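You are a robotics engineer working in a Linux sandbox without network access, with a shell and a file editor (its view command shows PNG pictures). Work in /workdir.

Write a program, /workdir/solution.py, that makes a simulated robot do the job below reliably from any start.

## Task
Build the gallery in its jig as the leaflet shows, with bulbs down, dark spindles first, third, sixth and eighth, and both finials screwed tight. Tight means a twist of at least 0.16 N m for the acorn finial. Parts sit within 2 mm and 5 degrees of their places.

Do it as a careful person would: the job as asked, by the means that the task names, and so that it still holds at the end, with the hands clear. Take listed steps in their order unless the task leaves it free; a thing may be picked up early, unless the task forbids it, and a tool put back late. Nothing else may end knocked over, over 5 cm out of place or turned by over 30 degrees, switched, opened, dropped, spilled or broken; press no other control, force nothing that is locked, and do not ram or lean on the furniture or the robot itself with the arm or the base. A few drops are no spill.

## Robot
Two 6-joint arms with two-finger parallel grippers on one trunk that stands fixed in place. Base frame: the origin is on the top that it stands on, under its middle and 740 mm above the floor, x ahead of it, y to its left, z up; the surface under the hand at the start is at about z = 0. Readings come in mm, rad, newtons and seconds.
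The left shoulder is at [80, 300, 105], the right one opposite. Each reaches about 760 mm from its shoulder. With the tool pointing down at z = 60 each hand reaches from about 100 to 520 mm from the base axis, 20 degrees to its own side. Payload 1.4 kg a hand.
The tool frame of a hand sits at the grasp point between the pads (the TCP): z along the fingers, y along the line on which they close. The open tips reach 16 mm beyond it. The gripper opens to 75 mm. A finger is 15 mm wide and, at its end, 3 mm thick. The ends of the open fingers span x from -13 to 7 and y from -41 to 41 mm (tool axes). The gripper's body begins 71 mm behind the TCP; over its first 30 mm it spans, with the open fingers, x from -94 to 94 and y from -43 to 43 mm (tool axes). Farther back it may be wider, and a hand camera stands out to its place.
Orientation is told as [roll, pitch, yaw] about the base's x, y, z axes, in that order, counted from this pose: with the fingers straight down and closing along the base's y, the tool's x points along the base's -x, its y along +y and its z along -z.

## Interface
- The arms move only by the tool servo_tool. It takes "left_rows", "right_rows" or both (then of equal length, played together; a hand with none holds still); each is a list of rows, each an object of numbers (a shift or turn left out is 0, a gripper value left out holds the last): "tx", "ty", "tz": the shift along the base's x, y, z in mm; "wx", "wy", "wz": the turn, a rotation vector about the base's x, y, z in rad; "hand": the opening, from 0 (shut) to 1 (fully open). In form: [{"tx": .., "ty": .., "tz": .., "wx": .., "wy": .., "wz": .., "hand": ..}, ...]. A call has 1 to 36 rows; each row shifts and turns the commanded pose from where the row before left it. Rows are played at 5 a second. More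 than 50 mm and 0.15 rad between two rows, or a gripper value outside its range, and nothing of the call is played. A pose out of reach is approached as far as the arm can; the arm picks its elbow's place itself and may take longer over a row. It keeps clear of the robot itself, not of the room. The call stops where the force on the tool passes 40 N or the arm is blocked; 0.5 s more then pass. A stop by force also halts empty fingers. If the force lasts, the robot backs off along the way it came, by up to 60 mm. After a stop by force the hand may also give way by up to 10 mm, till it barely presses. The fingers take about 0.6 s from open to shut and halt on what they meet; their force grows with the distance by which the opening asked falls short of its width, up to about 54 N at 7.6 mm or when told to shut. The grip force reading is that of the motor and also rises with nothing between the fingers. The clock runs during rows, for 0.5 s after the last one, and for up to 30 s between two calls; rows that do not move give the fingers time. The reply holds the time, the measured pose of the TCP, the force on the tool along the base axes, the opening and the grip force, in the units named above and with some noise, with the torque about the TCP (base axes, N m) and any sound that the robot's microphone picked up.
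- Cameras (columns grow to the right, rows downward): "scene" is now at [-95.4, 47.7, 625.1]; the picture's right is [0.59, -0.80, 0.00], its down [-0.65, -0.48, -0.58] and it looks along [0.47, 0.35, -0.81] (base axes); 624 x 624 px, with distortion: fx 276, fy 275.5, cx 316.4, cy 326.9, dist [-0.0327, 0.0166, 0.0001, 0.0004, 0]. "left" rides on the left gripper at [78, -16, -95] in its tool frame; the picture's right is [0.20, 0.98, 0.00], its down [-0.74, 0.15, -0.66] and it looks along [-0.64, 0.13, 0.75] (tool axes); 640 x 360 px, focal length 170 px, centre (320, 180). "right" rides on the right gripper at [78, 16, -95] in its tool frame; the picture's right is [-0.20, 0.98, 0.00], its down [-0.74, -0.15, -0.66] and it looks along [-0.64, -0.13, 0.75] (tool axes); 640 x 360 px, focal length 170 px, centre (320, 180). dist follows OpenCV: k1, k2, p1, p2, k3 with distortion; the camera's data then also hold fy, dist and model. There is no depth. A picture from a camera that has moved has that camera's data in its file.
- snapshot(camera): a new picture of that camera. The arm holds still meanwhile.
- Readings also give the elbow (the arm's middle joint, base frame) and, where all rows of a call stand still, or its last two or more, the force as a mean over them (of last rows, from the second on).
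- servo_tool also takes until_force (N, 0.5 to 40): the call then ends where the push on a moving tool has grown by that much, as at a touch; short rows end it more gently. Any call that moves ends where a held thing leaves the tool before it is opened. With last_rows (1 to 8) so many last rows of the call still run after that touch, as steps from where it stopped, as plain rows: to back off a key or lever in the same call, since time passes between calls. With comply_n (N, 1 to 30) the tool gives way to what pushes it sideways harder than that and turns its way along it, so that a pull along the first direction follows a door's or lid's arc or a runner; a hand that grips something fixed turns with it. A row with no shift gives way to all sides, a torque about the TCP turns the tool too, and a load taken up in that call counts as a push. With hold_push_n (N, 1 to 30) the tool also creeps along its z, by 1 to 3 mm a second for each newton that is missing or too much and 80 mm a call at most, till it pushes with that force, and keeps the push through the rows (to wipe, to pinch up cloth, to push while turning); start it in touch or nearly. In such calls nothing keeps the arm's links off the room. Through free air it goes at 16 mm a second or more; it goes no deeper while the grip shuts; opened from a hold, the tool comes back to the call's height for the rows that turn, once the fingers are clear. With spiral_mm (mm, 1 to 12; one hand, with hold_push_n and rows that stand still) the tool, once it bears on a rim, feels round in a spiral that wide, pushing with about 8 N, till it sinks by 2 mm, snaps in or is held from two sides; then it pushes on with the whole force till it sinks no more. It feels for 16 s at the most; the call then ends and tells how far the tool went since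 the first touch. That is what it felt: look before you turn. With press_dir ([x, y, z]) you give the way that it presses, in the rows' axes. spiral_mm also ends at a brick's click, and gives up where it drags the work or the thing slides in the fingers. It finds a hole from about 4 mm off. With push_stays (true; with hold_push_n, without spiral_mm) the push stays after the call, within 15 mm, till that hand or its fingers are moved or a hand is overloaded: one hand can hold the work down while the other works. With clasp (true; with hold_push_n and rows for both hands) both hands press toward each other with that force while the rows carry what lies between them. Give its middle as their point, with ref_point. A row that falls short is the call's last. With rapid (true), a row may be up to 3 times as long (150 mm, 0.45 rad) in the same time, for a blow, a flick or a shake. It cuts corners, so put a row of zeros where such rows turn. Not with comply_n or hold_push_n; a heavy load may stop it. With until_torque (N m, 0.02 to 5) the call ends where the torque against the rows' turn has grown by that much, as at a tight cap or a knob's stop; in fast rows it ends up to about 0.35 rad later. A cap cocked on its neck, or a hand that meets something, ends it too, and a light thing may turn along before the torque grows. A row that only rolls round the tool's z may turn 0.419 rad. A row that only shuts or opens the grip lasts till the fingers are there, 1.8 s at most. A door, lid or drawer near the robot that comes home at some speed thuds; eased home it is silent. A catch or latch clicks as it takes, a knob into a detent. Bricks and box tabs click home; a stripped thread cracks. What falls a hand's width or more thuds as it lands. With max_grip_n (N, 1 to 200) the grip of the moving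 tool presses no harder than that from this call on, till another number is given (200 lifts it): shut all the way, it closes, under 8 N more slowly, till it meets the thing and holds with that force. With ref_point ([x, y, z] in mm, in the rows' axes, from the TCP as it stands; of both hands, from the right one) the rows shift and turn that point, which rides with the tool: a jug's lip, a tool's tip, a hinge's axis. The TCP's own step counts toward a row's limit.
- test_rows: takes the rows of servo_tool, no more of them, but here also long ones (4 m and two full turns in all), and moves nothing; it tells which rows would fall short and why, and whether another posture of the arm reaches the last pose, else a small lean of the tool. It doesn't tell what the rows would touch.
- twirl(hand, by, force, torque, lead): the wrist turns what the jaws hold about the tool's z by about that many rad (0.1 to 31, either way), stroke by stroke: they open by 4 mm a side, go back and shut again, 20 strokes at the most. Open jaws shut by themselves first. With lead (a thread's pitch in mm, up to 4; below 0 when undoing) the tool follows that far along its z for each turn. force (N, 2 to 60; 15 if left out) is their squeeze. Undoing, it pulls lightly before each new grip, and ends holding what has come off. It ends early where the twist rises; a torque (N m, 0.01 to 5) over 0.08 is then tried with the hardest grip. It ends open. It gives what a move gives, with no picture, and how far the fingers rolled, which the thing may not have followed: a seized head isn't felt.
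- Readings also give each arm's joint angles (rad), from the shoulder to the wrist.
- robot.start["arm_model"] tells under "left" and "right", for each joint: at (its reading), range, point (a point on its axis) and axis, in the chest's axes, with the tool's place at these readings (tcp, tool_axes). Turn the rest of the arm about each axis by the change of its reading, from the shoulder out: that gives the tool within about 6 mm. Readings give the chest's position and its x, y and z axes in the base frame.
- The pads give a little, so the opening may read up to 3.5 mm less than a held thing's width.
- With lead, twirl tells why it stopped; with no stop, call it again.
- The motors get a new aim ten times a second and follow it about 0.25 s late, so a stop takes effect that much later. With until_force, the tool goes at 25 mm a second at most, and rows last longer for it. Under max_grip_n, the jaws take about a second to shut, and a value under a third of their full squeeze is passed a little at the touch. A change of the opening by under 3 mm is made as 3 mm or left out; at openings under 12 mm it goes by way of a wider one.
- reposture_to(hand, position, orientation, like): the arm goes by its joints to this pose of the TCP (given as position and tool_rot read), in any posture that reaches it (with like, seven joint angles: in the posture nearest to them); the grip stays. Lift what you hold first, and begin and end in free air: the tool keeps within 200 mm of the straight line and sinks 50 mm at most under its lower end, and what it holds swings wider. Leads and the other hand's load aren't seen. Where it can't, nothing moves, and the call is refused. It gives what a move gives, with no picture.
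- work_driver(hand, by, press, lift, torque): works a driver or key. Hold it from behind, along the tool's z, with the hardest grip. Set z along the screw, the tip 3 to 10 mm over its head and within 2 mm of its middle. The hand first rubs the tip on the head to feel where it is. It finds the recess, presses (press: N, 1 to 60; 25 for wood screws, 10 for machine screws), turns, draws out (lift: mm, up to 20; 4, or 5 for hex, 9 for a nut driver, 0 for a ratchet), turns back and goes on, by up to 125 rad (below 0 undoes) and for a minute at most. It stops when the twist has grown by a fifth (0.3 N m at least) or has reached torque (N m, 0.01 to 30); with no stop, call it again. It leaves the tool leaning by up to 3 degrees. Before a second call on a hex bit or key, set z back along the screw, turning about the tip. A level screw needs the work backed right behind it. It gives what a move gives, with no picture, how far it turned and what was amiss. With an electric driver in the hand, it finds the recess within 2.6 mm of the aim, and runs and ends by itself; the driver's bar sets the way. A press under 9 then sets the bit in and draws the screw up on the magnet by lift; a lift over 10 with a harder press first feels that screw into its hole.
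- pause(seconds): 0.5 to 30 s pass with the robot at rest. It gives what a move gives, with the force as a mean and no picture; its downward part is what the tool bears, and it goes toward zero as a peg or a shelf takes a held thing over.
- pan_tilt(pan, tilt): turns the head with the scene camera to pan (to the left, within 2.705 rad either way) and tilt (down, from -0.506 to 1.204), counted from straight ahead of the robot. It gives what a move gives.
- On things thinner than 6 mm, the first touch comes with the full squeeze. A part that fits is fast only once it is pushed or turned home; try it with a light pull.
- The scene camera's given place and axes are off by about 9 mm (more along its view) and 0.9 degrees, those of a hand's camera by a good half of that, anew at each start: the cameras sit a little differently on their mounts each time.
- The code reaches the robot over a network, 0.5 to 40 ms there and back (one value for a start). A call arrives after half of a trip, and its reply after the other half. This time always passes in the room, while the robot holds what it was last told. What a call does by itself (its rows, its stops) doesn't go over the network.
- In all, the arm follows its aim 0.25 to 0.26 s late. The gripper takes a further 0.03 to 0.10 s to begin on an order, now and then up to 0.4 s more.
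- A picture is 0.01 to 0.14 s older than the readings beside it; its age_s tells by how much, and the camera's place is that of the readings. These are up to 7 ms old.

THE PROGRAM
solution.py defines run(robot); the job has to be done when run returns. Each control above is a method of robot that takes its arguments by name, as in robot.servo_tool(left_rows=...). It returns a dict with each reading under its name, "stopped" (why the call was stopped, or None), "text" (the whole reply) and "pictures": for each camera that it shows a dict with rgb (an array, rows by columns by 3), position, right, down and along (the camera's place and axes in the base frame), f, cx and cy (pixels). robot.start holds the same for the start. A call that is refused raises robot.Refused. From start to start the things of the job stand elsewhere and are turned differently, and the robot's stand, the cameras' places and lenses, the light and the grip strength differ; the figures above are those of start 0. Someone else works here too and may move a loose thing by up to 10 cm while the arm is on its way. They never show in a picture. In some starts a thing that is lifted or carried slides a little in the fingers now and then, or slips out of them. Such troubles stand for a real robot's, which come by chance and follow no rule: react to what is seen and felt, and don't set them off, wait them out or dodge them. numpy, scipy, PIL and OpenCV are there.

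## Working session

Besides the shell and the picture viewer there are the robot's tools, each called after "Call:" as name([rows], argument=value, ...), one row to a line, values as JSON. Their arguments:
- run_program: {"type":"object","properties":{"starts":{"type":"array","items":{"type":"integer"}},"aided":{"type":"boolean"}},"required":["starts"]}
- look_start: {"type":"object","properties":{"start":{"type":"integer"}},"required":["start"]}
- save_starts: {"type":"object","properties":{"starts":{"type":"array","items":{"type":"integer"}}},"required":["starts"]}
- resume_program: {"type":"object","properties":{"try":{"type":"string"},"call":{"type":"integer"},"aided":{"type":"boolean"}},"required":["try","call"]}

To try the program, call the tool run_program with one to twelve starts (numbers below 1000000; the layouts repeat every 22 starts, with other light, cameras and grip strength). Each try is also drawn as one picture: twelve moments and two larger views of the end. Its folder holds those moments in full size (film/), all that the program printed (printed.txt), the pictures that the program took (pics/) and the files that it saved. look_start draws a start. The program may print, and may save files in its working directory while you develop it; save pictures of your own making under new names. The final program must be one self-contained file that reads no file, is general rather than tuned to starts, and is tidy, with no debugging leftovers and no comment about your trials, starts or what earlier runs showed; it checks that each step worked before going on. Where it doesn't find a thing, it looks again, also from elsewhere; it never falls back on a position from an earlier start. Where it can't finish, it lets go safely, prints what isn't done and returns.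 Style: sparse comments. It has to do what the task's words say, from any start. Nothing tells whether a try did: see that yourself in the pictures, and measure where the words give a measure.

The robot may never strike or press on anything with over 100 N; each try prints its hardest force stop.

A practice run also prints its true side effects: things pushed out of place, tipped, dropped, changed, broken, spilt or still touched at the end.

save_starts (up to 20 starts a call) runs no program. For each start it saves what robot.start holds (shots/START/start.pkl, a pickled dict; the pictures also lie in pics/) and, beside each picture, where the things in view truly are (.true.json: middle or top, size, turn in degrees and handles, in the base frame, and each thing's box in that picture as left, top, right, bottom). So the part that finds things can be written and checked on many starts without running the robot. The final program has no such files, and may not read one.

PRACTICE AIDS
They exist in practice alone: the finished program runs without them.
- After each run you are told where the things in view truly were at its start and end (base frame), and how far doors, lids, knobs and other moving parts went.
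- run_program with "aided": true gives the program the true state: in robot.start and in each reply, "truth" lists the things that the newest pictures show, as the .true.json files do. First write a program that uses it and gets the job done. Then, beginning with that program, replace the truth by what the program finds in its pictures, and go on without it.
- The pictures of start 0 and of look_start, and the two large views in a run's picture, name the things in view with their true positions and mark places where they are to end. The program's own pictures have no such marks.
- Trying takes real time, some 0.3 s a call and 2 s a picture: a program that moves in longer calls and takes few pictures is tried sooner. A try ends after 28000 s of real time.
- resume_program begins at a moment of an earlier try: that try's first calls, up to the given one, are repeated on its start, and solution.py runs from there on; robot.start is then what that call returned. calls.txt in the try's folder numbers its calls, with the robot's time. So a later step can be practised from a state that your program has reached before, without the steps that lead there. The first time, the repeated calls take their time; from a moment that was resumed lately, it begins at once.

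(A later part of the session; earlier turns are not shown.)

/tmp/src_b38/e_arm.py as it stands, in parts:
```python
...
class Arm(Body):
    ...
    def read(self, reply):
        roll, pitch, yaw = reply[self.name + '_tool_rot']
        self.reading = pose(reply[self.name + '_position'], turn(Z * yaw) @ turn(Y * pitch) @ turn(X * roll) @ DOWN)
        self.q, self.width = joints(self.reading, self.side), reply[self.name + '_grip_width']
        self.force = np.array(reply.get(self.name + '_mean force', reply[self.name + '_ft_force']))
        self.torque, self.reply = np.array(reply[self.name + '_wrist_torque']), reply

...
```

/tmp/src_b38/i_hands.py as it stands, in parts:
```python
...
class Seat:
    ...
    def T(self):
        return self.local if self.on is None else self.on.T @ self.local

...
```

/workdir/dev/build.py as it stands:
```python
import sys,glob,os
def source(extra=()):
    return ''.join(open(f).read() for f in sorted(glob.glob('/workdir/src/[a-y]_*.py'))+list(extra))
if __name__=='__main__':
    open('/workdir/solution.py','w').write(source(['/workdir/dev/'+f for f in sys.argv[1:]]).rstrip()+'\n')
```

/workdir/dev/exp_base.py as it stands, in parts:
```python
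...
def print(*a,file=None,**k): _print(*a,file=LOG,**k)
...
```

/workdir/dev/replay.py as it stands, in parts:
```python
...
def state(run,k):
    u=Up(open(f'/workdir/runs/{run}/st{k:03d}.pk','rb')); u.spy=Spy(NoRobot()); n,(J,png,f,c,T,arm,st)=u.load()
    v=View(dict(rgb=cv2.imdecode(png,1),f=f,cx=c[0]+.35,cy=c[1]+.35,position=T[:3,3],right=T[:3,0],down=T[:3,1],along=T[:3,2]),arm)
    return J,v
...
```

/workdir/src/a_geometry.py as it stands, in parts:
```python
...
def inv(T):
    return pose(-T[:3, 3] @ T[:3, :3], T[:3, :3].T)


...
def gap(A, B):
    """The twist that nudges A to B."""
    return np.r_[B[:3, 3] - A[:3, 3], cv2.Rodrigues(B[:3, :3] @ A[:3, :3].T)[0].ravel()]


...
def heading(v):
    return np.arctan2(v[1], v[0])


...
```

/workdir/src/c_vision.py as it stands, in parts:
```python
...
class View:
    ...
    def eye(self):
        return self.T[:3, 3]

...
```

```bash
cd /workdir && pkill -f mem.log; pkill -f "sleep 20"; n=$(grep -n "^INSPECT" runs/039_start205/log.txt | head -1 | cut -d: -f1); tail -n +$n runs/039_start205/log.txt | grep -v "screw \[" | cut -c1-190 | head -190
```

```text
INSPECT fl 0.5 0.6 | s1 0.3 -1.1 | s2 0.3 -0.3 | s3 0.5 -1.0 | s4 0.3 -0.8 | s5 0.4 -0.7 | s6 0.7 -1.0 | s7 0.4 -0.4 | s8 0.4 -0.1 | e1 0.0 0.0 | e2 0.6 -0.2 | tl - | f1 - | f2 -
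PLAN top rail [213. 631.  17.] lean 0 left tilt 10 cost 0.0 z [ 0.17  0.   -0.98] yz -0.00 direct 0.0s
  look 72 [394] t559 [-0.1  0.1 -0.1  1.2  2.4 -1. ] ji70 to93 po71 fi75 le100 bo94 
  look 73 [397] t561 [ 0.7  0.1 -0.2 -0.2 -2.  -0.6] ji65 to85 po0 fi80 le0 bo100 
  look 74 [406] t574 [-0.   0.1  0.   1.  -0.4 -0.2] ji92 *to88 fi72 le67 bo100 [ 0.1 -0.7  0.4 -5.4 -5.5  1.5]
  look 75 [408] t575 [0.  0.1 0.  0.4 0.3 0.5] ji90 *to88 fi56 le69 bo97 [-0.  -0.1 -0.1 -0.4  0.9  0.5]
    press [413] to z 147.4 miss [-0.9  0.5  0.1  3.   2.   5.9] F [3. 1. 1.] w 29.6
    press [414] to z 140.7 miss [-0.8  0.3  0.5  2.7  2.   4. ] F [2. 2. 2.] w 29.6
    press [415] to z 134.5 miss [-0.8  0.1  0.1  2.7  2.   4. ] F [1. 1. 0.] w 29.6
    press [416] to z 127.9 miss [-0.8  0.2 -0.4  2.5  2.1  4. ] F [2. 1. 2.] w 29.6
    press [417] to z 121.9 miss [-1.2  0.1  3.5  4.3 -3.   5.2] F [ 1.  1. 13.] w 29.6
    press [418] to z 126.2 miss [-0.7  1.  -0.3  4.3 -0.2  6.5] F [-2. -1. -1.] w 29.6
  look 76 [421] t587 [ 0.2  0.3  0.   1.5 -2.2  2.5] ji98 fo53 to82 fi74 le69 bo100 
VERIFY top rail True 0.82
LETGO top rail left -0.7 [0.79 3.21 0.  ] match 0.82
PLAN top rail [217. 335. 117.] lean 0 left tilt 0 cost 0.0 z [-0. -0. -1.] yz 0.00 direct 0.0s
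  look 77 [425] t591 [ 0.2  0.3 -0.1  1.   0.4  1.1] ji93 to82 le75 bo100 
  look 78 [427] t592 [-0.1 -0.   0.1  0.5 -0.8 -0.5] ji95 to95 le78 bo100 
  look 79 [435] t601 [ 0.1  0.3 -0.2  1.9  0.3  0.6] ji100 *to74 fi87 le72 bo100 [ 0.  -0.6  0.2 -4.9  4.6 -0.4]
  also 79 [435] t601 [ 0.1  0.3 -0.2  1.9  0.3  0.6] ji100 *to88 fi89 le72 bo100 [ 0.  -0.6  1.3 -5.3 15.  -0.1]
  look 80 [439] t605 [-0.1  0.1 -0.2  1.3  0.5 -0.3] ji98 *to92 fi68 le76 bo100 [ 0.  -0.   0.2 -0.4  5.8 -0.5]
  look 81 [441] t606 [ 0.3  0.2  0.1 -0.5 -0.8  2.1] ji100 *to88 fi72 le72 bo100 [ 0.  -0.  -0.  -0.6  5.4 -1.8]
    press [448] to z 148.7 miss [ 0.3 -1.5  0.5 -5.7  0.3  3.9] F [2. 1. 0.] w 29.6
    press [449] to z 143.0 miss [ 0.4 -1.5  0.3 -3.9 -1.8  3.7] F [1. 1. 0.] w 29.6
    press [450] to z 137.2 miss [ 0.4 -1.  -0.2 -4.2 -1.7  5.4] F [2. 1. 2.] w 29.6
    press [451] to z 130.8 miss [ 0.3 -1.9  1.1 -5.  -1.7  5.1] F [2. 1. 2.] w 29.6
    press [452] to z 125.6 miss [ 0.2 -1.9  1.9 -4.3 -2.7  2.9] F [ 1.  2. 10.] w 29.6
    press [453] to z 123.2 miss [-0.  -1.4  4.  -4.7 -4.6  5.8] F [ 1.  0. 16.] w 29.6
    press [454] to z 128.5 miss [ 0.3 -2.  -0.8 -6.4 -1.6  2.8] F [ 1.  1. -2.] w 29.6
  look 82 [457] t620 [ 0.2 -0.  -0.   0.4 -1.  -1.7] ji95 to88 le71 bo100 
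LETGO top rail left 0.3 [0.44 1.91 0.01] match 0.88
CHECKPOINT top rail call 457 t 620
PLAN finial [408. 735.  12.] lean 111 left tilt -110 cost 3.0 z [ 0.05  0.27 -0.96] yz -0.27 STOP [164. 700.  23.] [-1.  0.  0.] 2.4s
  look 83 [462] t630 [-0.5  0.2 -0.8 -3.1  1.3  2.2] ji71 fo86 po58 fi80 sp85 bo87 
  look 84 [465] t632 [ 0.2 -0.1  0.4  1.1 -0.7  0. ] ji69 fi86 bo78 
  look 85 [474] t645 [ 0.2  0.7 -0.9  3.3 -2.3  0.1] ji61 *fi71 bo100 [ 1.3  0.3  0.3 -1.   3.   2.8]
  also 85 [474] t645 [ 0.2  0.7 -0.9  3.3 -2.3  0.1] ji60 *fi95 bo100 [ 2.4  0.3 -1.1 -1.   3.2  2.8]
  look 86 [478] t648 [-0.4  0.1 -0.5 -0.7 -0.8  1.5] ji59 *fi96 bo100 [ 0.4 -0.  -0.5  0.2  3.  -0.7]
    press [480] to z 28.1 miss [-0.8  0.3  2.5  1.1  7.1 -4.5] F [2. 4. 3.] w 26.6
    press [481] to z 27.8 miss [-0.9  0.2  2.8  1.1  7.1 -4.6] F [2. 3. 5.] w 26.6
    press [482] to z 31.1 miss [-0.7  0.6  0.   2.6  7.3 -5.2] F [1. 2. 1.] w 26.6
  look 87 [485] t655 [ 1.8 -0.  -0.6  1.8 -2.  -2.8] ji50 fi91 bo97 
LETGO finial left 0.3 lost match 0.91
  look 88 [487] t658 [ 0.2 -0.6  0.4 -1.6  0.7  1.5] ji89 fo67 to68 po58 fi68 sp74 sp86 le89 bo96 
  look 89 [489] t660 [ 0.1  0.  -0.1 -0.4 -0.3  0.2] fi71 le100 bo100 
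  look 90 [491] t662 [-0.2  0.2 -0.3 -0.9  0.4  1.9] fi92 bo72 
  look 91 [493] t664 [-0.6 -0.5  0.3 -1.1  1.5 -0. ] fi100 bo84 
PICK finial [144. 701.  21.] axis [-0.95  0.   -0.31] lean 108 rating 0.84 96 91 78 84 3.7s
  look 92 [495] t672 [ 0.3  0.4 -0.3  0.8  1.3 -4. ] ji57 fi69 le96 bo100 
  look 93 [497] t674 [-0.1  0.1  0.1  0.2 -0.3  1.8] fi93 bo95 
  look 94 [499] t677 [ 0.  -0.1  0.1 -0.4  0.1  0.1] fi98 bo92 
PICK finial [144. 701.  21.] axis [-0.95  0.01 -0.32] lean 108 rating 0.88 96 91 80 82 96 94 88 4.6s
PLAN finial [144. 701.  21.] lean 108 left tilt 70 cost 2.8 z [ 0.62 -0.02 -0.78] yz 0.01 direct 0.2s
  look 95 [502] t686 [-0.   0.7 -1.2 -3.6 -2.3  2.3] ji90 fo79 po65 fi79 sp82 sp75 bo100 
  look 96 [504] t687 [ 0.3  0.1 -0.5 -0.7 -0.4 -0. ] ji82 fo80 po65 fi86 bo100 
  look 97 [511] t699 [-0.3  0.4  1.4  3.9 -1.2  4.5] to89 po68 *fi93 fi88 sp67 sp72 sp57 le17 bo73 [-0.2  0.  -0.  -0.   2.1  0.1]
    press [513] to z 139.9 miss [ 0.9 -0.4  2.4  3.3 -9.2  1.8] F [-2.  0.  4.] w 26.8
    press [514] to z 137.4 miss [  2.1   0.1   5.4  18.3 -20.9  -9.8] F [-1.  1.  4.] w 26.8
    press [515] to z 134.9 miss [  2.8   1.8   6.9  28.5 -30.7 -16. ] F [1. 0. 2.] w 26.8
  look 98 [518] t706 [-0.4  0.1  0.4  0.5 -0.2  3.6] to95 po70 *fi100 fi94 sp71 sp63 sp16 sp53 le27 bo100 [-0.1  0.   0.1 -0.1 -0.3  0.3]
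    press [521] to z 138.7 miss [ 0.5 -0.7  1.3  1.7 -8.1 -1.5] F [-2.  3.  2.] w 26.8
    press [522] to z 136.2 miss [  1.4   0.1   2.1  -2.8 -10.6  -1.9] F [ 4. -1. -2.] w 26.8
    press [523] to z 135.6 miss [ 1.3 -0.6  2.8 -1.2 -7.5 -5.5] F [-3.  2.  5.] w 26.8
    press [524] to z 140.2 miss [-0.   0.1 -1.  -3.3 -2.6 -1.8] F [ 2. -2. -3.] w 26.8
BIAS -1.0
  look 99 [527] t714 [ 0.2  0.6  1.7  9.9 -2.6 -1.3] to70 po39 fi90 fi86 sp82 le22 bo68 
LETGO finial left -0.4 [0.11 0.54 0.01] match 0.90
STROKE left tilt 0 span 4.20
  look 100 [532] t724 [-0.4 -0.6 -0.7  1.4  1.9  0.4] ji85 fo59 to79 po56 po62 fi75 fi87 st93 sp74 sp78 sp82 sp68 sp91 sp98 sp66 sp86 bo86 
  look 101 [534] t726 [-0.2  0.2 -0.7 -0.   1.7 -0.3] ji78 fo72 to66 po44 po69 fi81 st93 sp81 sp81 sp67 sp93 sp67 sp60 sp83 sp79 bo51 
  look 102 [543] t746 [-0.7 -0.2 -0.8  1.3  2.9  1.1] ji70 fo77 to69 po72 po71 fi83 st92 sp82 sp82 sp59 sp95 sp73 sp51 sp78 sp67 bo51 
  look 103 [553] t765 [-0.3 -0.5 -0.7  2.3  1.9  0.4] ji73 fo75 to68 po50 po78 fi73 st92 sp74 sp74 sp73 sp90 sp77 sp58 sp78 sp83 bo62 
  look 104 [561] t784 [-0.7 -0.3 -0.6  2.2  1.5  1. ] ji76 fo76 to66 po68 po59 fi80 st93 sp81 sp86 sp70 sp93 sp83 sp73 sp78 sp78 bo60 
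  look 105 [569] t802 [-0.7  0.  -0.6  0.4  1.7  1.5] ji74 fo68 to70 po59 po71 fi72 st94 sp70 sp82 sp65 sp93 sp73 sp80 sp76 sp69 bo64 
  look 106 [579] t822 [-0.8 -0.  -0.6  0.3  2.6  0.2] ji72 fo74 to68 po58 po88 fi78 st92 sp70 sp92 sp70 sp90 sp86 sp71 sp68 sp78 bo57 
  look 107 [589] t841 [-0.8 -0.5 -0.8  1.4  3.3  0.6] ji73 fo66 to70 po65 po77 fi75 st97 sp84 sp72 sp71 sp88 sp90 sp67 sp78 sp84 bo54 
  look 108 [603] t863 [-0.8  0.2 -0.4  0.3  1.1  3. ] ji73 fo73 to72 po49 po70 fi75 st93 sp79 sp69 sp65 sp93 sp76 sp68 sp78 sp78 bo56 
  look 109 [624] t888 [-0.7 -0.3 -0.4  1.8  1.5  1.3] ji80 fo71 to69 po57 po81 fi79 st92 sp90 sp88 sp65 sp90 sp81 sp37 sp68 sp89 bo69 
  look 110 [644] t914 [-0.7 -0.3 -0.8  0.6  3.3 -0.5] ji78 fo72 to73 po57 po78 fi69 st93 sp88 sp82 sp74 sp90 sp77 sp59 sp83 sp89 bo58 
  look 111 [661] t930 [ 0.9  0.3 -0.7  0.6 -1.1 -1. ] ji97 fo99 to85 po75 fi84 fi59 sp88 sp93 sp93 sp48 sp84 sp82 le76 bo83 
CHECKPOINT finial 2 call 661 t 930
PLAN finial [302. 829.  13.] lean 109 left tilt 140 cost 3.0 z [ 0.04  0.51 -0.86] yz -0.02 STOP [276. 649.  23.] [-0.87  0.5   0.  ] 1.8s
  look 112 [665] t937 [ 0.   0.   0.5  1.3 -0.3 -0.4] fi89 bo73 
  look 113 [668] t939 [ 0.  -0.1 -0.2 -0.6  0.3 -0.1] fi82 bo64 
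  look 114 [675] t949 [ 0.2  0.8  0.3  3.  -1.6  0.5] ji81 to77 po40 *fi96 bo70 [-0.2  0.2 -0.  -0.7  0.6 -0.6]
    press [677] to z 26.1 miss [-1.1 -0.6  2.  -2.4  0.6 -1.8] F [-5. -3.  2.] w 26.0
    press [678] to z 25.9 miss [-1.3 -0.6  2.1 -2.5  0.6 -1.7] F [-4. -2.  2.] w 26.0
    press [679] to z 28.6 miss [-0.4  0.2  0.3  0.4 -3.5 -1.7] F [-4. -3. -0.] w 26.0
  look 115 [682] t956 [ 0.6 -0.1 -0.4  0.8 -0.5 -1.1] ji79 to68 po29 fi51 fi91 bo64 
LETGO finial left -0.4 lost match 0.91
  look 116 [685] t962 [ 0.3 -0.3 -0.1 -0.9 -1.7  1.7] ji91 to59 po48 fi81 sp95 sp67 sp57 le51 bo100 
  look 117 [687] t965 [ 0.1  0.4 -0.4 -0.3  1.3  0.4] le92 bo100 
  look 118 [689] t967 [-0.1  0.2 -0.1 -0.9  0.   2. ] le82 bo100 
  look 119 [691] t969 [-0.5 -0.2 -0.1 -1.9  1.8  0.6] ji80 to59 po47 fi60 bo54 
PICK finial [260. 660.  21.] axis [-0.9   0.31 -0.3 ] lean 108 rating 0.83 84 86 78 95 4.1s
  look 120 [693] t978 [ 0.4  0.  -0.1  0.4  0.5 -1.8] ji62 le95 bo100 
  look 121 [695] t980 [-0.  -0.1 -0.2 -1.6  0.1  1.1] le100 bo100 
  look 122 [697] t982 [-0.  -0.1  0.2 -0.1  0.2 -0. ] bo67 
PICK finial [260. 660.  21.] axis [-0.89  0.32 -0.31] lean 108 rating 0.87 82 82 78 97 90 92 95 4.8s
PLAN finial [260. 660.  21.] lean 108 left tilt 70 cost 2.8 z [ 0.58 -0.21 -0.78] yz 0.01 direct 0.2s
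  look 123 [700] t991 [ 0.3  0.4 -0.3 -0.8 -0.6  0.5] ji68 fo76 po45 fi86 sp89 sp82 sp30 sp93 le94 bo91 
  look 124 [702] t993 [ 0.5 -0.  -0.1 -0.2  0.5 -0.6] ji65 fo70 po51 fi84 sp77 bo92 
  look 125 [709] t1005 [-0.5  0.8 -1.2  6.4  4.1 -0.8] fo52 to58 po69 fi30 *fi91 sp36 sp46 sp34 sp47 sp45 sp41 sp31 sp35 le56 [-0.2  0.1 -0.1 -0.4 -0.9  1. ]
  look 126 [710] t1005 [ 0.1 -0.1  0.  -1.4  0.3  1.2] fo17 to57 po60 fi20 *fi91 sp23 sp34 sp41 sp22 sp37 sp30 sp27 sp10 le57 [-0.   0.  -0.  -0.5  0.5  1.5]
  look 127 [712] t1009 [-0.1  0.3  0.1  2.4  0.2  0.1] *fi92 le85 bo87 [-0.   0.1 -0.  -0.8  1.7  2.2]
  look 128 [714] t1011 [ 0.2  0.4 -0.1  1.4 -0.2  2. ] *fi94 le100 bo88 [ 0.   0.  -0.  -0.2  1.4  0.4]
  look 129 [716] t1013 [ 0.2  0.  -0.1 -1.7 -0.8  0.3] *fi97 le71 bo76 [-0.   0.   0.1 -0.2 -1.4  0.7]
  look 130 [719] t1019 [-0.1  0.2 -0.3  3.1  5.5 -5.6] *fi79 st83 le100 [ 0.1  0.  -0.1 -0.6  1.7  1.7]
  look 131 [722] t1022 [ 0.4 -0.  -0.1 -0.3 -1.3  0.8] *fi86 st87 le93 [ 0.1  0.  -0.1 -0.3  1.6  0.8]
  look 132 [724] t1024 [ 0.  -0.1  0.2 -0.2 -1.3  0.6] *fi99 st93 le67 bo82 [ 0.   0.  -0.  -0.4  0.9  1.2]
PICK jig [217. 335.  17.] axis [ 0.01 -1.    0.  ] lean 0 rating 0.61 100 60 56 65 51 97 2.7s
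  look 133 [727] t1030 [  0.7   0.4  -0.1   5.7 -11.3   2.2] *fi90 st76 le56 bo66 [ 0.   0.  -0.  -0.1  1.3  0.1]
PICK jig [217. 335.  17.] axis [-0.01  1.   -0.  ] lean 0 rating 0.55 96 59 54 63 50 97 44 3.4s
PICK jig [216. 310.  17.] axis [ 0.01 -1.    0.  ] lean 0 rating 0.42 57 25 28 47 44 73 48 2.7s
PICK jig [216. 335.  17.] axis [-0.01  1.   -0.  ] lean 0 rating 0.55 100 60 57 64 51 97 43 3.3s
PICK jig none  2.1s
PICK jig [216. 336.  17.] axis [-0.02  1.    0.  ] lean 0 rating 0.68 100 72 53 75 54 87 4.3s
PICK jig [216. 336.  17.] axis [ 0.02 -1.   -0.  ] lean 0 rating 0.69 100 73 54 75 56 85 3.0s
PICK jig [216. 311.  17.] axis [-0.01  1.    0.  ] lean 0 rating 0.54 79 64 29 56 54 61 4.3s
PICK jig [216. 336.  17.] axis [-0.02  1.    0.  ] lean 0 rating 0.68 100 72 54 75 54 85 3.2s
PICK jig [216. 362.  17.] axis [ 0.01 -1.    0.  ] lean 0 rating 0.52 65 53 34 66 49 61 4.8s
  look 134 [751] t1097 [ 0.1  0.3 -0.1  4.1 -5.4 -2.3] *fi87 st67 le85 bo70 [ 0.   0.  -0.  -0.1  0.5  0.4]
  look 135 [755] t1101 [-0.1 -0.1  0.   1.7 -3.9  1.9] *fi90 st71 le94 bo76 [ 0.   0.  -0.  -0.1  0.3  0.2]
  look 136 [759] t1106 [ 0.   0.2 -0.2  2.8 -3.9 -2.3] *fi91 st65 le91 bo72 [ 0.  -0.  -0.  -0.1  0.3  0.1]
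PICK jig [216. 336.  17.] axis [ 0.02 -1.   -0.  ] lean 0 rating 0.59 100 73 53 75 55 85 48 49 52 4.7s
PICK jig none  3.5s
PICK jig [217. 337.  17.] axis [ 0.01 -1.    0.  ] lean 0 rating 0.67 100 71 50 78 47 85 3.7s
  look 137 [783] t1152 [  0.7   0.6  -0.2   5.4 -10.2  -2.1] *fi88 st76 le52 bo61 [-0.  -0.   0.   0.   0.7 -0.1]
PICK jig [217. 337.  17.] axis [-0.01  1.   -0.  ] lean 0 rating 0.59 100 72 48 77 46 84 38 3.2s
PICK jig [216. 311.  17.] axis [ 0.01 -1.    0.  ] lean 0 rating 0.54 79 63 39 60 59 63 47 4.3s
PICK jig [216. 336.  17.] axis [-0.01  1.    0.  ] lean 0 rating 0.62 100 73 48 77 58 83 43 3.0s
PICK jig [ 495. -132.   17.] axis [ 0.02 -1.    0.  ] lean 0 rating 0.35 38 41 31 42 32 37 31 4.1s
  look 138 [786] t1172 [-1.4 -0.9 -0.8  2.   5.7 -3.9] *fi76 [ 0.  -0.  -0.   0.   0.5 -0.1]
  look 139 [788] t1174 [ 0. -0.  0.  0.  0.  0.] *fi84 [ 0.   0.  -0.  -0.2  0.5  0.5]
  look 140 [790] t1177 [ 0.4  1.1  0.1  3.8  0.4 -0. ] *fi88 st97 le48 [-0.  -0.   0.   0.   0.3 -0.1]
PICK jig [ 495. -157.   17.] axis [-0.03  1.   -0.  ] lean 0 rating 0.34 29 37 35 39 34 39 35 32 35 33 4.4s
PICK jig [280. 338.  17.] axis [ 0.02 -1.   -0.  ] lean 0 rating 0.39 34 28 41 30 58 65 41 63 5.2s
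  look 141 [792] t1190 [ 0.2  0.5 -0.4 -0.7  0.3  4. ] *fi93 st75 le82 bo76 [ 0.   0.  -0.  -0.2  0.4  0.5]
  look 142 [794] t1193 [-0.1 -0.   0.1  0.8 -2.   0.5] *fi93 st84 le91 bo71 [-0.   0.   0.  -0.2  0.2  0.5]
  look 143 [796] t1195 [-0.  -0.2 -0.6  0.   4.6 -1.6] *fi94 le100 bo45 [-0.   0.   0.  -0.1 -0.4  0.4]
PICK jig [217. 336.  17.] axis [ 0.01 -1.   -0.  ] lean 0 rating 0.60 100 72 50 76 58 83 43 65 48 58 4.7s
Trying again: the jig is not to be found.
  look 144 [799] t1204 [-0.9  0.6 -0.6  3.7  6.9 -0.3] fo39 to98 po68 fi83 *fi95 sp94 sp88 sp88 sp80 sp71 sp58 sp78 sp62 le51 [-0.   0.  -0.   0.  -0.7 -0.1]
    press [801] to z 136.8 miss [  3.    0.6   6.  -12.  -32.6  11.2] F [-2.  0.  5.] w 26.0
    press [802] to z 134.3 miss [  3.9  -0.5   7.8 -19.1 -50.7  14.7] F [2. 1. 3.] w 26.0
    press [803] to z 131.8 miss [  5.5  -1.5  10.2 -34.7 -59.7  24. ] F [-2. -1.  8.] w 26.0
  look 145 [806] t1212 [-0.2  0.5 -0.1  1.2  2.9  1.4] fo58 to96 po67 po75 fi72 *fi93 sp89 sp92 sp88 sp90 sp72 sp64 sp67 sp83 le59 [-0.   0.   0.   0.1 -1.  -0.2]
    press [812] to z 138.5 miss [  1.8  -0.5   4.1  -8.  -20.    5.2] F [-1. -0.  5.] w 26.0
    press [813] to z 136.0 miss [  3.3  -1.5   6.4 -22.7 -37.9   9.4] F [-1. -2.  4.] w 26.0
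    press [814] to z 133.5 miss [  4.2  -2.7   8.3 -29.4 -44.7  15.7] F [-0.  2.  3.] w 26.0
  look 146 [817] t1221 [-0.3  0.1 -0.4  0.9  1.7 -1.2] fo52 to96 po67 po75 fi74 *fi88 sp84 sp94 sp84 sp83 sp76 sp68 sp70 sp78 le52 [-0.   0.  -0.   0.1 -0.5 -0.3]
    press [821] to z 139.7 miss [  0.8  -0.6   2.5  -6.9 -11.9   5.1] F [-2. -1.  4.] w 26.0
    press [822] to z 137.2 miss [  2.9  -1.    5.1 -14.8 -28.3   8. ] F [0. 1. 5.] w 26.0
    press [823] to z 134.7 miss [  4.   -1.7   7.3 -20.  -43.5  11.9] F [-1.  0.  5.] w 26.0
  look 147 [826] t1229 [-0.2  0.  -0.1 -0.7  1.9  0.3] fo36 to94 po67 po74 fi85 *fi92 sp82 sp92 sp86 sp90 sp70 sp60 sp63 sp77 le51 [-0.  -0.   0.   0.1 -1.9 -0.1]
    press [829] to z 138.8 miss [  0.9  -0.7   3.3  -7.7 -15.4   3.6] F [-1. -2.  5.] w 26.0
    press [830] to z 136.3 miss [  3.1  -1.5   6.2 -17.9 -32.   12.1] F [-2. -1.  2.] w 26.0
    press [831] to z 133.8 miss [  4.5  -2.7   7.9 -28.  -42.4  15.3] F [-0. -0.  2.] w 26.0
  look 148 [834] t1236 [ 0.1  0.4 -0.6  1.4  0.5  2.1] fo60 to94 po67 po76 fi79 *fi92 sp78 sp91 sp90 sp87 sp75 sp70 sp67 sp84 le49 [-0.   0.   0.   0.  -1.1  0. ]
    press [838] to z 139.0 miss [  1.4  -0.7   3.2  -8.9 -12.7   5.1] F [-3. -1.  4.] w 26.0
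    press [839] to z 136.5 miss [  3.1  -1.3   5.9 -15.3 -33.1  13.4] F [-1. -2.  2.] w 26.0
    press [840] to z 134.0 miss [  4.   -2.4   8.1 -30.  -40.3  14.8] F [-3. -2.  5.] w 26.0
  look 149 [843] t1244 [-0.2 -0.1  0.1 -1.2  1.3 -0.2] fo56 to95 po73 po80 fi78 *fi95 sp78 sp91 sp90 sp90 sp69 sp70 sp69 sp78 le55 [-0.   0.   0.  -0.1 -1.6  0.3]
    press [850] to z 138.0 miss [  1.9  -1.2   4.3 -12.9 -17.2   9.5] F [ 1. -1.  5.] w 26.0
    press [851] to z 135.5 miss [  3.5  -1.8   6.7 -24.7 -36.5  15.6] F [0. 2. 2.] w 26.0
    press [852] to z 133.0 miss [  4.7  -2.7   8.8 -33.1 -51.1  17. ] F [-1. -0.  6.] w 26.0
  look 150 [855] t1254 [-0.2  0.3 -0.2  1.9  1.4 -0.3] fo49 to93 po69 po72 fi79 *fi89 st90 sp93 sp92 sp84 sp90 sp70 sp64 sp77 sp82 le52 [-0.   0.  -0.   0.   0.7 -0.1]
    press [860] to z 139.3 miss [  0.8  -1.3   2.9  -9.7 -11.4   4.8] F [-1. -0.  4.] w 26.0
    press [861] to z 136.8 miss [  2.2  -1.6   5.7 -18.5 -30.8   7.1] F [-1.  0.  1.] w 26.0
    press [862] to z 134.3 miss [  3.7  -2.2   7.8 -28.  -45.2  11.5] F [-2. -2.  4.] w 26.0
  look 151 [865] t1263 [-0.3  0.1 -0.4  0.1  2.2  0.1] fo45 to98 po60 po73 fi70 *fi92 sp78 sp91 sp88 sp90 sp76 sp68 sp65 sp80 le50 [-0.   0.   0.  -0.1  0.2  0.3]
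    press [868] to z 137.8 miss [  1.9   0.8   4.7  -0.5 -20.7   7.3] F [-1. -1.  4.] w 26.0
    press [869] to z 135.3 miss [  2.    0.5   3.8   3.4 -26.6   8.5] F [ 2.  3. -0.] w 26.0
    press [870] to z 134.7 miss [  1.6   0.9   4.    6.5 -15.6   2.4] F [-1. -1.  5.] w 26.0
    press [871] to z 139.6 miss [ 0.9  0.6  0.3  4.9 -7.1  2.5] F [ 3.  1. -4.] w 26.0
BIAS 1.0
  look 152 [874] t1272 [-0.1  0.3 -0.7  2.8 -0.7 -1.5] to74 po61 fi79 fi81 sp85 sp100 sp84 sp70 sp68 sp65 sp80 sp68 le54 
LETGO finial left -0.1 [0.33 0.41 0.  ] match 0.81
STROKE left tilt 0 span 4.35
  look 153 [879] t1281 [ 0.3  0.2 -0.6  2.6 -0.2 -0.2] ji73 fo34 to23 po27 fi43 st100 le76 
  look 154 [881] t1285 [-0.1 -0.4  0.1 -0.   1.1 -2.7] le91 bo83 
  look 155 [883] t1286 [ 0.2  0.5 -0.2  2.3  0.3  1.3] le100 bo91 
  look 156 [885] t1288 [ 0.   0.2 -0.1  0.2  0.5  3.6] le74 bo75 
  look 157 [888] t1294 [-0.1  0.4 -0.2  3.2  3.6 -5.3] st85 le94 
  look 158 [891] t1297 [ 0.3 -0.2 -0.2 -1.2  0.3  1.9] st87 le95 
  look 159 [893] t1299 [-0.   0.1  0.2 -0.6 -1.1  1. ] st95 le64 bo82 
PICK jig [216. 336.  17.] axis [-0.01  1.   -0.  ] lean 0 rating 0.62 90 59 58 66 53 94 2.0s
PICK jig [216. 336.  17.] axis [ 0.01 -1.    0.  ] lean 0 rating 0.62 90 59 58 67 53 94 2.8s
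PICK jig [216. 335.  17.] axis [ 0.01 -1.    0.  ] lean 0 rating 0.61 90 59 57 66 54 94 2.5s
PICK jig [216. 336.  17.] axis [ 0.01 -1.    0.  ] lean 0 rating 0.60 90 59 58 66 43 94 2.9s
```

```bash
cd /workdir && python - <<'EOF'
import cv2,numpy as np
r='runs/039_start205/'
ims=[cv2.imread(r+'ov%03d.jpg'%k) for k in (76,125,144,153)]
print(ims[0].shape)
ims=[cv2.resize(i,(960,540),interpolation=cv2.INTER_AREA) for i in ims]
cv2.imwrite('/tmp/v.png',np.vstack([np.hstack(ims[:2]),np.hstack(ims[2:])]))
EOF
n=$(grep -n "look 159 " runs/039_start205/log.txt | head -1 | cut -d: -f1); tail -n +$n runs/039_start205/log.txt | grep -v "screw \[" | cut -c1-170 | tail -n +6 | head -70
```

```text
(720, 1280, 3)
PICK jig [298. 336.  17.] axis [-0.01  1.    0.  ] lean 0 rating 0.30 39 30 29 35 37 17 2.1s
  look 160 [895] t1314 [ 0.   0.1 -0.4 -1.6 -1.   3.7] st74 le69 bo76 
  look 161 [897] t1316 [ 0.1 -0.  -0.1 -0.5 -0.4  1. ] st80 le100 bo71 
  look 162 [899] t1318 [ 0.1  0.  -0.5  1.8  2.5 -0.9] le90 bo67 
PICK jig [229. 330.  17.] axis [-0.1   0.99  0.  ] lean 0 rating 0.43 57 50 40 58 35 44 34 28 65 4.4s
PICK jig [216. 362.  17.] axis [ 0.01 -1.    0.  ] lean 0 rating 0.41 43 38 33 44 49 73 39 32 50 3.3s
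  look 163 [902] t1330 [-0.2  0.4 -0.1  5.7 -6.1 -2.5] st62 le96 bo70 
  look 164 [906] t1334 [0. 0. 0. 0. 0. 0.] st67 le55 bo55 
  look 165 [910] t1338 [ 0.1  0.4 -0.3  4.6 -4.1 -0.6] st69 le96 bo67 
PICK jig [217. 336.  17.] axis [-0.01  1.   -0.  ] lean 0 rating 0.53 90 59 56 65 55 94 59 53 67 50 32 50 5.4s
PICK jig [217. 336.  17.] axis [ 0.01 -1.    0.  ] lean 0 rating 0.70 100 71 50 76 72 86 4.0s
Trying again: the jig had been moved.
STROKE left tilt 0 span 4.35
  look 166 [934] t1384 [ 0.2  0.2 -0.6  1.7  2.3  1.2] ji79 fo88 to78 po92 fi85 st96 le78 
  look 167 [936] t1386 [-0.1  0.  -0.3  1.4  0.4 -0.4] ji84 to77 po58 fi88 st94 le82 bo100 
  look 168 [946] t1406 [-0.1  0.2 -0.7  1.9  1.7  1.1] ji81 to88 po77 fi89 st93 le79 bo100 
  look 169 [956] t1426 [ 0.2  0.3 -0.8  2.6  1.2  1.5] ji83 to82 po85 fi90 st95 le82 bo100 
  look 170 [965] t1446 [-0.1  0.3 -0.8  2.9  1.4  0.8] ji86 to88 po75 fi89 st89 le79 bo100 
  look 171 [974] t1465 [ 0.1  0.4 -0.6  2.1  1.2  1.7] ji84 to87 po68 fi89 st90 le79 bo100 
  look 172 [983] t1484 [ 0.1  0.3 -0.9  2.4  1.6  1.8] ji85 to87 po85 fi87 st93 le79 bo91 
  look 173 [992] t1504 [-0.   0.4 -0.8  2.7  1.3  0.6] ji85 to91 po72 fi90 st91 le79 bo91 
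  look 174 [1005] t1525 [ 0.1  0.3 -0.8  3.2  0.5  0.1] ji85 to81 po78 fi82 st90 le79 bo100 
  look 175 [1026] t1551 [ 0.1  0.3 -0.6  1.5  1.1  1.8] ji86 to90 po76 fi82 st92 le79 bo100 
  look 176 [1047] t1578 [ 0.2  0.3 -0.7  2.   1.8  1.6] ji86 to87 po76 fi85 st94 le79 bo91 
  look 177 [1058] t1588 [ 0.1  0.2 -0.4  1.5  0.9 -0.9] ji85 fo57 to80 po96 po80 fi83 fi81 st89 sp100 sp40 sp96 sp75 sp87 sp84 sp96 le96 bo52 
CHECKPOINT finial 1 call 1058 t 1588
  look 178 [1061] t1592 [-0.   0.  -0.   1.1 -1.2  1.3] ji87 fo40 to93 po82 fi82 sp59 sp56 sp14 sp27 sp33 sp75 le80 bo98 
  look 179 [1063] t1595 [ 0.5 -0.2 -0.4  1.1  1.4  0.4] ji71 fo54 to65 po79 po47 fi87 fi84 st96 sp23 sp50 sp71 sp87 sp68 sp93 sp77 sp87 le67 bo100 
VERIFY spindle True 0.87
  look 180 [1066] t1599 [ 0.3  0.3 -0.3  0.8  1.6  1.3] ji90 fo46 to87 po64 fi83 sp56 sp83 sp59 sp92 sp64 le83 bo98 
VERIFY spindle True 0.83
INSPECT fl 2.7 -0.5 | s1 1.5 -1.1 | s2 1.9 -0.8 | s3 0.9 -1.0 | s4 1.3 -0.9 | s5 1.1 -0.8 | s6 0.6 -0.7 | s7 1.4 -0.5 | s8 0.9 -0.3 | e1 0.2 0.7 | e2 0.4 0.2 | tl 1.2 -0.
```

View /tmp/v.png

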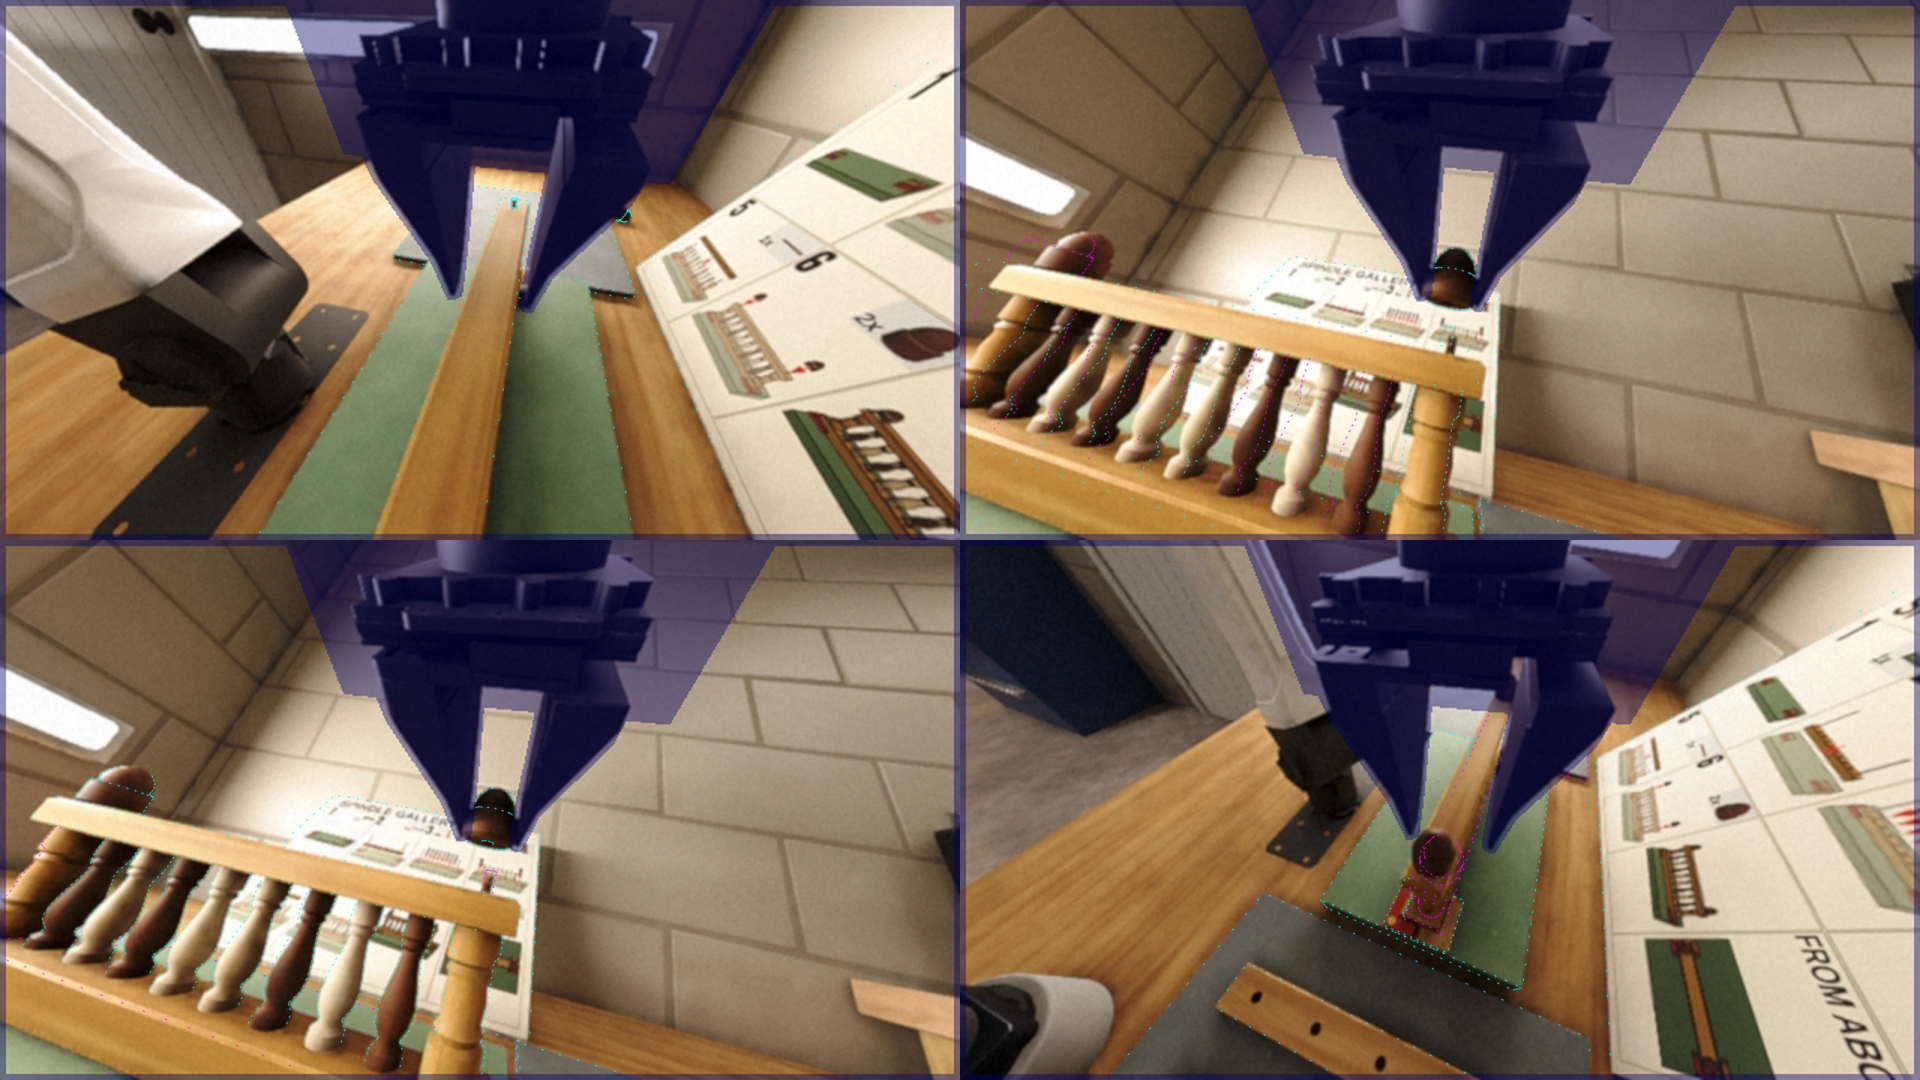

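```bash
cd /workdir && cat > /tmp/r1.py <<'EOF'
exec(open('/workdir/dev/replay.py').read())
np.set_printoptions(precision=2,suppress=True,linewidth=200)
run='039_start205'
for k in [60,70,72,76,77,82,83,97,99,100,110,111,112,116,123,124,125,126,144,145,152,153,166,177,178]:
    J,v=state(run,k)
    if J.jig.T is None: continue
    def d(t):
        if t.T is None or t.arm: return ''
        g=gap(np.eye(4),inv(J.jig.T)@t.T); y=heading((inv(J.jig.T)@t.T)[:3,0]); y=(y+np.pi/2)%np.pi-np.pi/2
        return '%s %.1f'%(g[:3],y*1e3)
    s=np.sqrt(np.diag(J.world.cov))
    print(k,'jig',J.jig.T[:3,3],'%.1f'%(1e3*(heading(J.jig.T[:3,0])%np.pi-np.pi/2)),'foot',d(J.foot),'top',d(J.top),'sd jig',s[J.jig.index]*MR)
EOF
python /tmp/r1.py
```

```text
60 jig [216.46 335.75   0.05] 13.7 foot [-0.33  0.2  26.31] -2.0 top [295.25  -0.28   9.24] 1570.4 sd jig [0.14 0.16 0.1  0.43 0.58 0.5 ]
70 jig [216.59 335.7    0.02] 13.6 foot [-0.31  0.22 26.36] -1.7 top [295.32  -0.2    9.32] 1570.3 sd jig [0.12 0.15 0.1  0.42 0.57 0.48]
72 jig [216.53 335.64   0.02] 13.4 foot [-0.3   0.23 26.36] -1.7 top [295.3   -0.2    9.32] 1570.3 sd jig [0.12 0.15 0.1  0.42 0.56 0.47]
76 jig [216.54 335.66   0.02] 13.5 foot [-0.3   0.22 26.37] -1.8 top [ -0.47   0.01 106.37] -1.8 sd jig [0.12 0.15 0.1  0.41 0.56 0.45]
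77 jig [216.53 335.66   0.02] 13.5 foot [-0.3   0.22 26.37] -1.8 top [ -0.49  -0.49 109.08] -4.1 sd jig [0.12 0.15 0.1  0.41 0.56 0.45]
82 jig [216.54 335.66   0.02] 13.6 foot [-0.3   0.22 26.37] -1.8 top [ -0.47   0.01 106.37] -1.8 sd jig [0.12 0.15 0.1  0.4  0.56 0.45]
83 jig [216.53 335.67   0.01] 13.6 foot [-0.3   0.22 26.37] -1.8 top [ -0.65   0.19 107.53] 0.0 sd jig [0.12 0.15 0.1  0.4  0.55 0.45]
97 jig [216.51 335.72   0.05] 13.7 foot [-0.28  0.24 26.32] -1.8 top [ -0.59   0.23 107.49] -0.0 sd jig [0.11 0.13 0.1  0.38 0.53 0.4 ]
99 jig [216.54 335.69   0.05] 13.6 foot [-0.28  0.23 26.32] -1.8 top [ -0.15  -0.14 105.65] -1.0 sd jig [0.11 0.13 0.1  0.38 0.53 0.4 ]
100 jig [216.54 335.66   0.06] 13.5 foot [-0.28  0.23 26.32] -1.8 top [ -0.11  -0.16 105.64] -1.2 sd jig [0.11 0.13 0.1  0.38 0.53 0.4 ]
110 jig [216.56 335.7    0.05] 13.6 foot [-0.29  0.24 26.31] -1.7 top [ -0.11   0.21 105.67] -2.8 sd jig [0.11 0.13 0.1  0.38 0.53 0.39]
111 jig [216.56 335.7    0.05] 13.6 foot [-0.29  0.24 26.31] -1.7 top [ -0.11   0.21 105.67] -2.8 sd jig [1.01 1.01 0.1  0.38 0.53 5.02]
112 jig [215.94 335.98   0.05] 12.7 foot [-0.29  0.24 26.31] -1.7 top [ -0.17   0.34 105.58] -1.9 sd jig [0.25 0.27 0.1  0.37 0.53 1.19]
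116 jig [216.01 335.83   0.05] 13.0 foot [-0.29  0.24 26.31] -1.7 top [  0.22   0.46 105.6 ] -1.6 sd jig [0.24 0.25 0.1  0.37 0.52 1.15]
123 jig [215.93 335.98   0.06] 12.0 foot [-0.29  0.24 26.31] -1.7 top [  0.23   0.36 105.6 ] -1.4 sd jig [0.22 0.22 0.1  0.37 0.52 1.04]
124 jig [216.08 335.86   0.06] 12.3 foot [-0.29  0.23 26.3 ] -1.7 top [  0.26   0.36 105.59] -1.5 sd jig [0.19 0.2  0.1  0.37 0.52 0.88]
125 jig [216.12 335.94   0.06] 12.4 foot [-0.29  0.23 26.3 ] -1.7 top [  0.24   0.37 105.59] -1.5 sd jig [0.18 0.19 0.1  0.37 0.52 0.81]
126 jig [216.13 335.89   0.06] 12.4 foot [-0.29  0.23 26.3 ] -1.7 top [  0.25   0.37 105.59] -1.4 sd jig [0.18 0.19 0.1  0.37 0.52 0.8 ]
144 jig [216.13 335.88   0.06] 12.4 foot [-0.29  0.23 26.3 ] -1.7 top [  0.25   0.37 105.59] -1.4 sd jig [0.44 0.42 0.17 0.89 0.95 1.32]
145 jig [217.71 335.55   0.02] 11.6 foot [-1.93 -3.9  26.16] -5.2 top [ -1.25  -4.4  105.05] -2.3 sd jig [0.4  0.39 0.17 0.88 0.94 1.3 ]
152 jig [218.06 335.6   -0.05] 10.7 foot [-2.28 -3.55 25.52] -6.7 top [ -1.94  -4.41 104.35] 2.7 sd jig [0.34 0.22 0.15 0.75 0.88 1.18]
153 jig [218.05 335.59  -0.04] 10.8 foot [-2.28 -3.53 25.55] -6.2 top [ -1.95  -4.74 104.42] 5.3 sd jig [0.34 0.22 0.15 0.75 0.88 1.17]
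166 jig [216.61 336.04   0.05] 14.7 foot [-2.25 -3.92 25.47] -6.9 top [ -1.88  -5.19 104.33] 4.3 sd jig [0.51 0.52 0.19 0.93 0.97 1.6 ]
177 jig [216.39 335.62  -0.02] 15.0 foot [-2.15 -1.97 25.56] -14.2 top [ -0.62  -0.13 104.49] -5.7 sd jig [1.03 1.02 0.18 0.89 0.94 5.1 ]
178 jig [215.76 335.55   0.06] 18.1 foot [-1.85 -1.71 25.7 ] -12.1 top [ -0.13   0.09 104.88] -5.7 sd jig [0.36 0.29 0.17 0.87 0.93 1.35]
```

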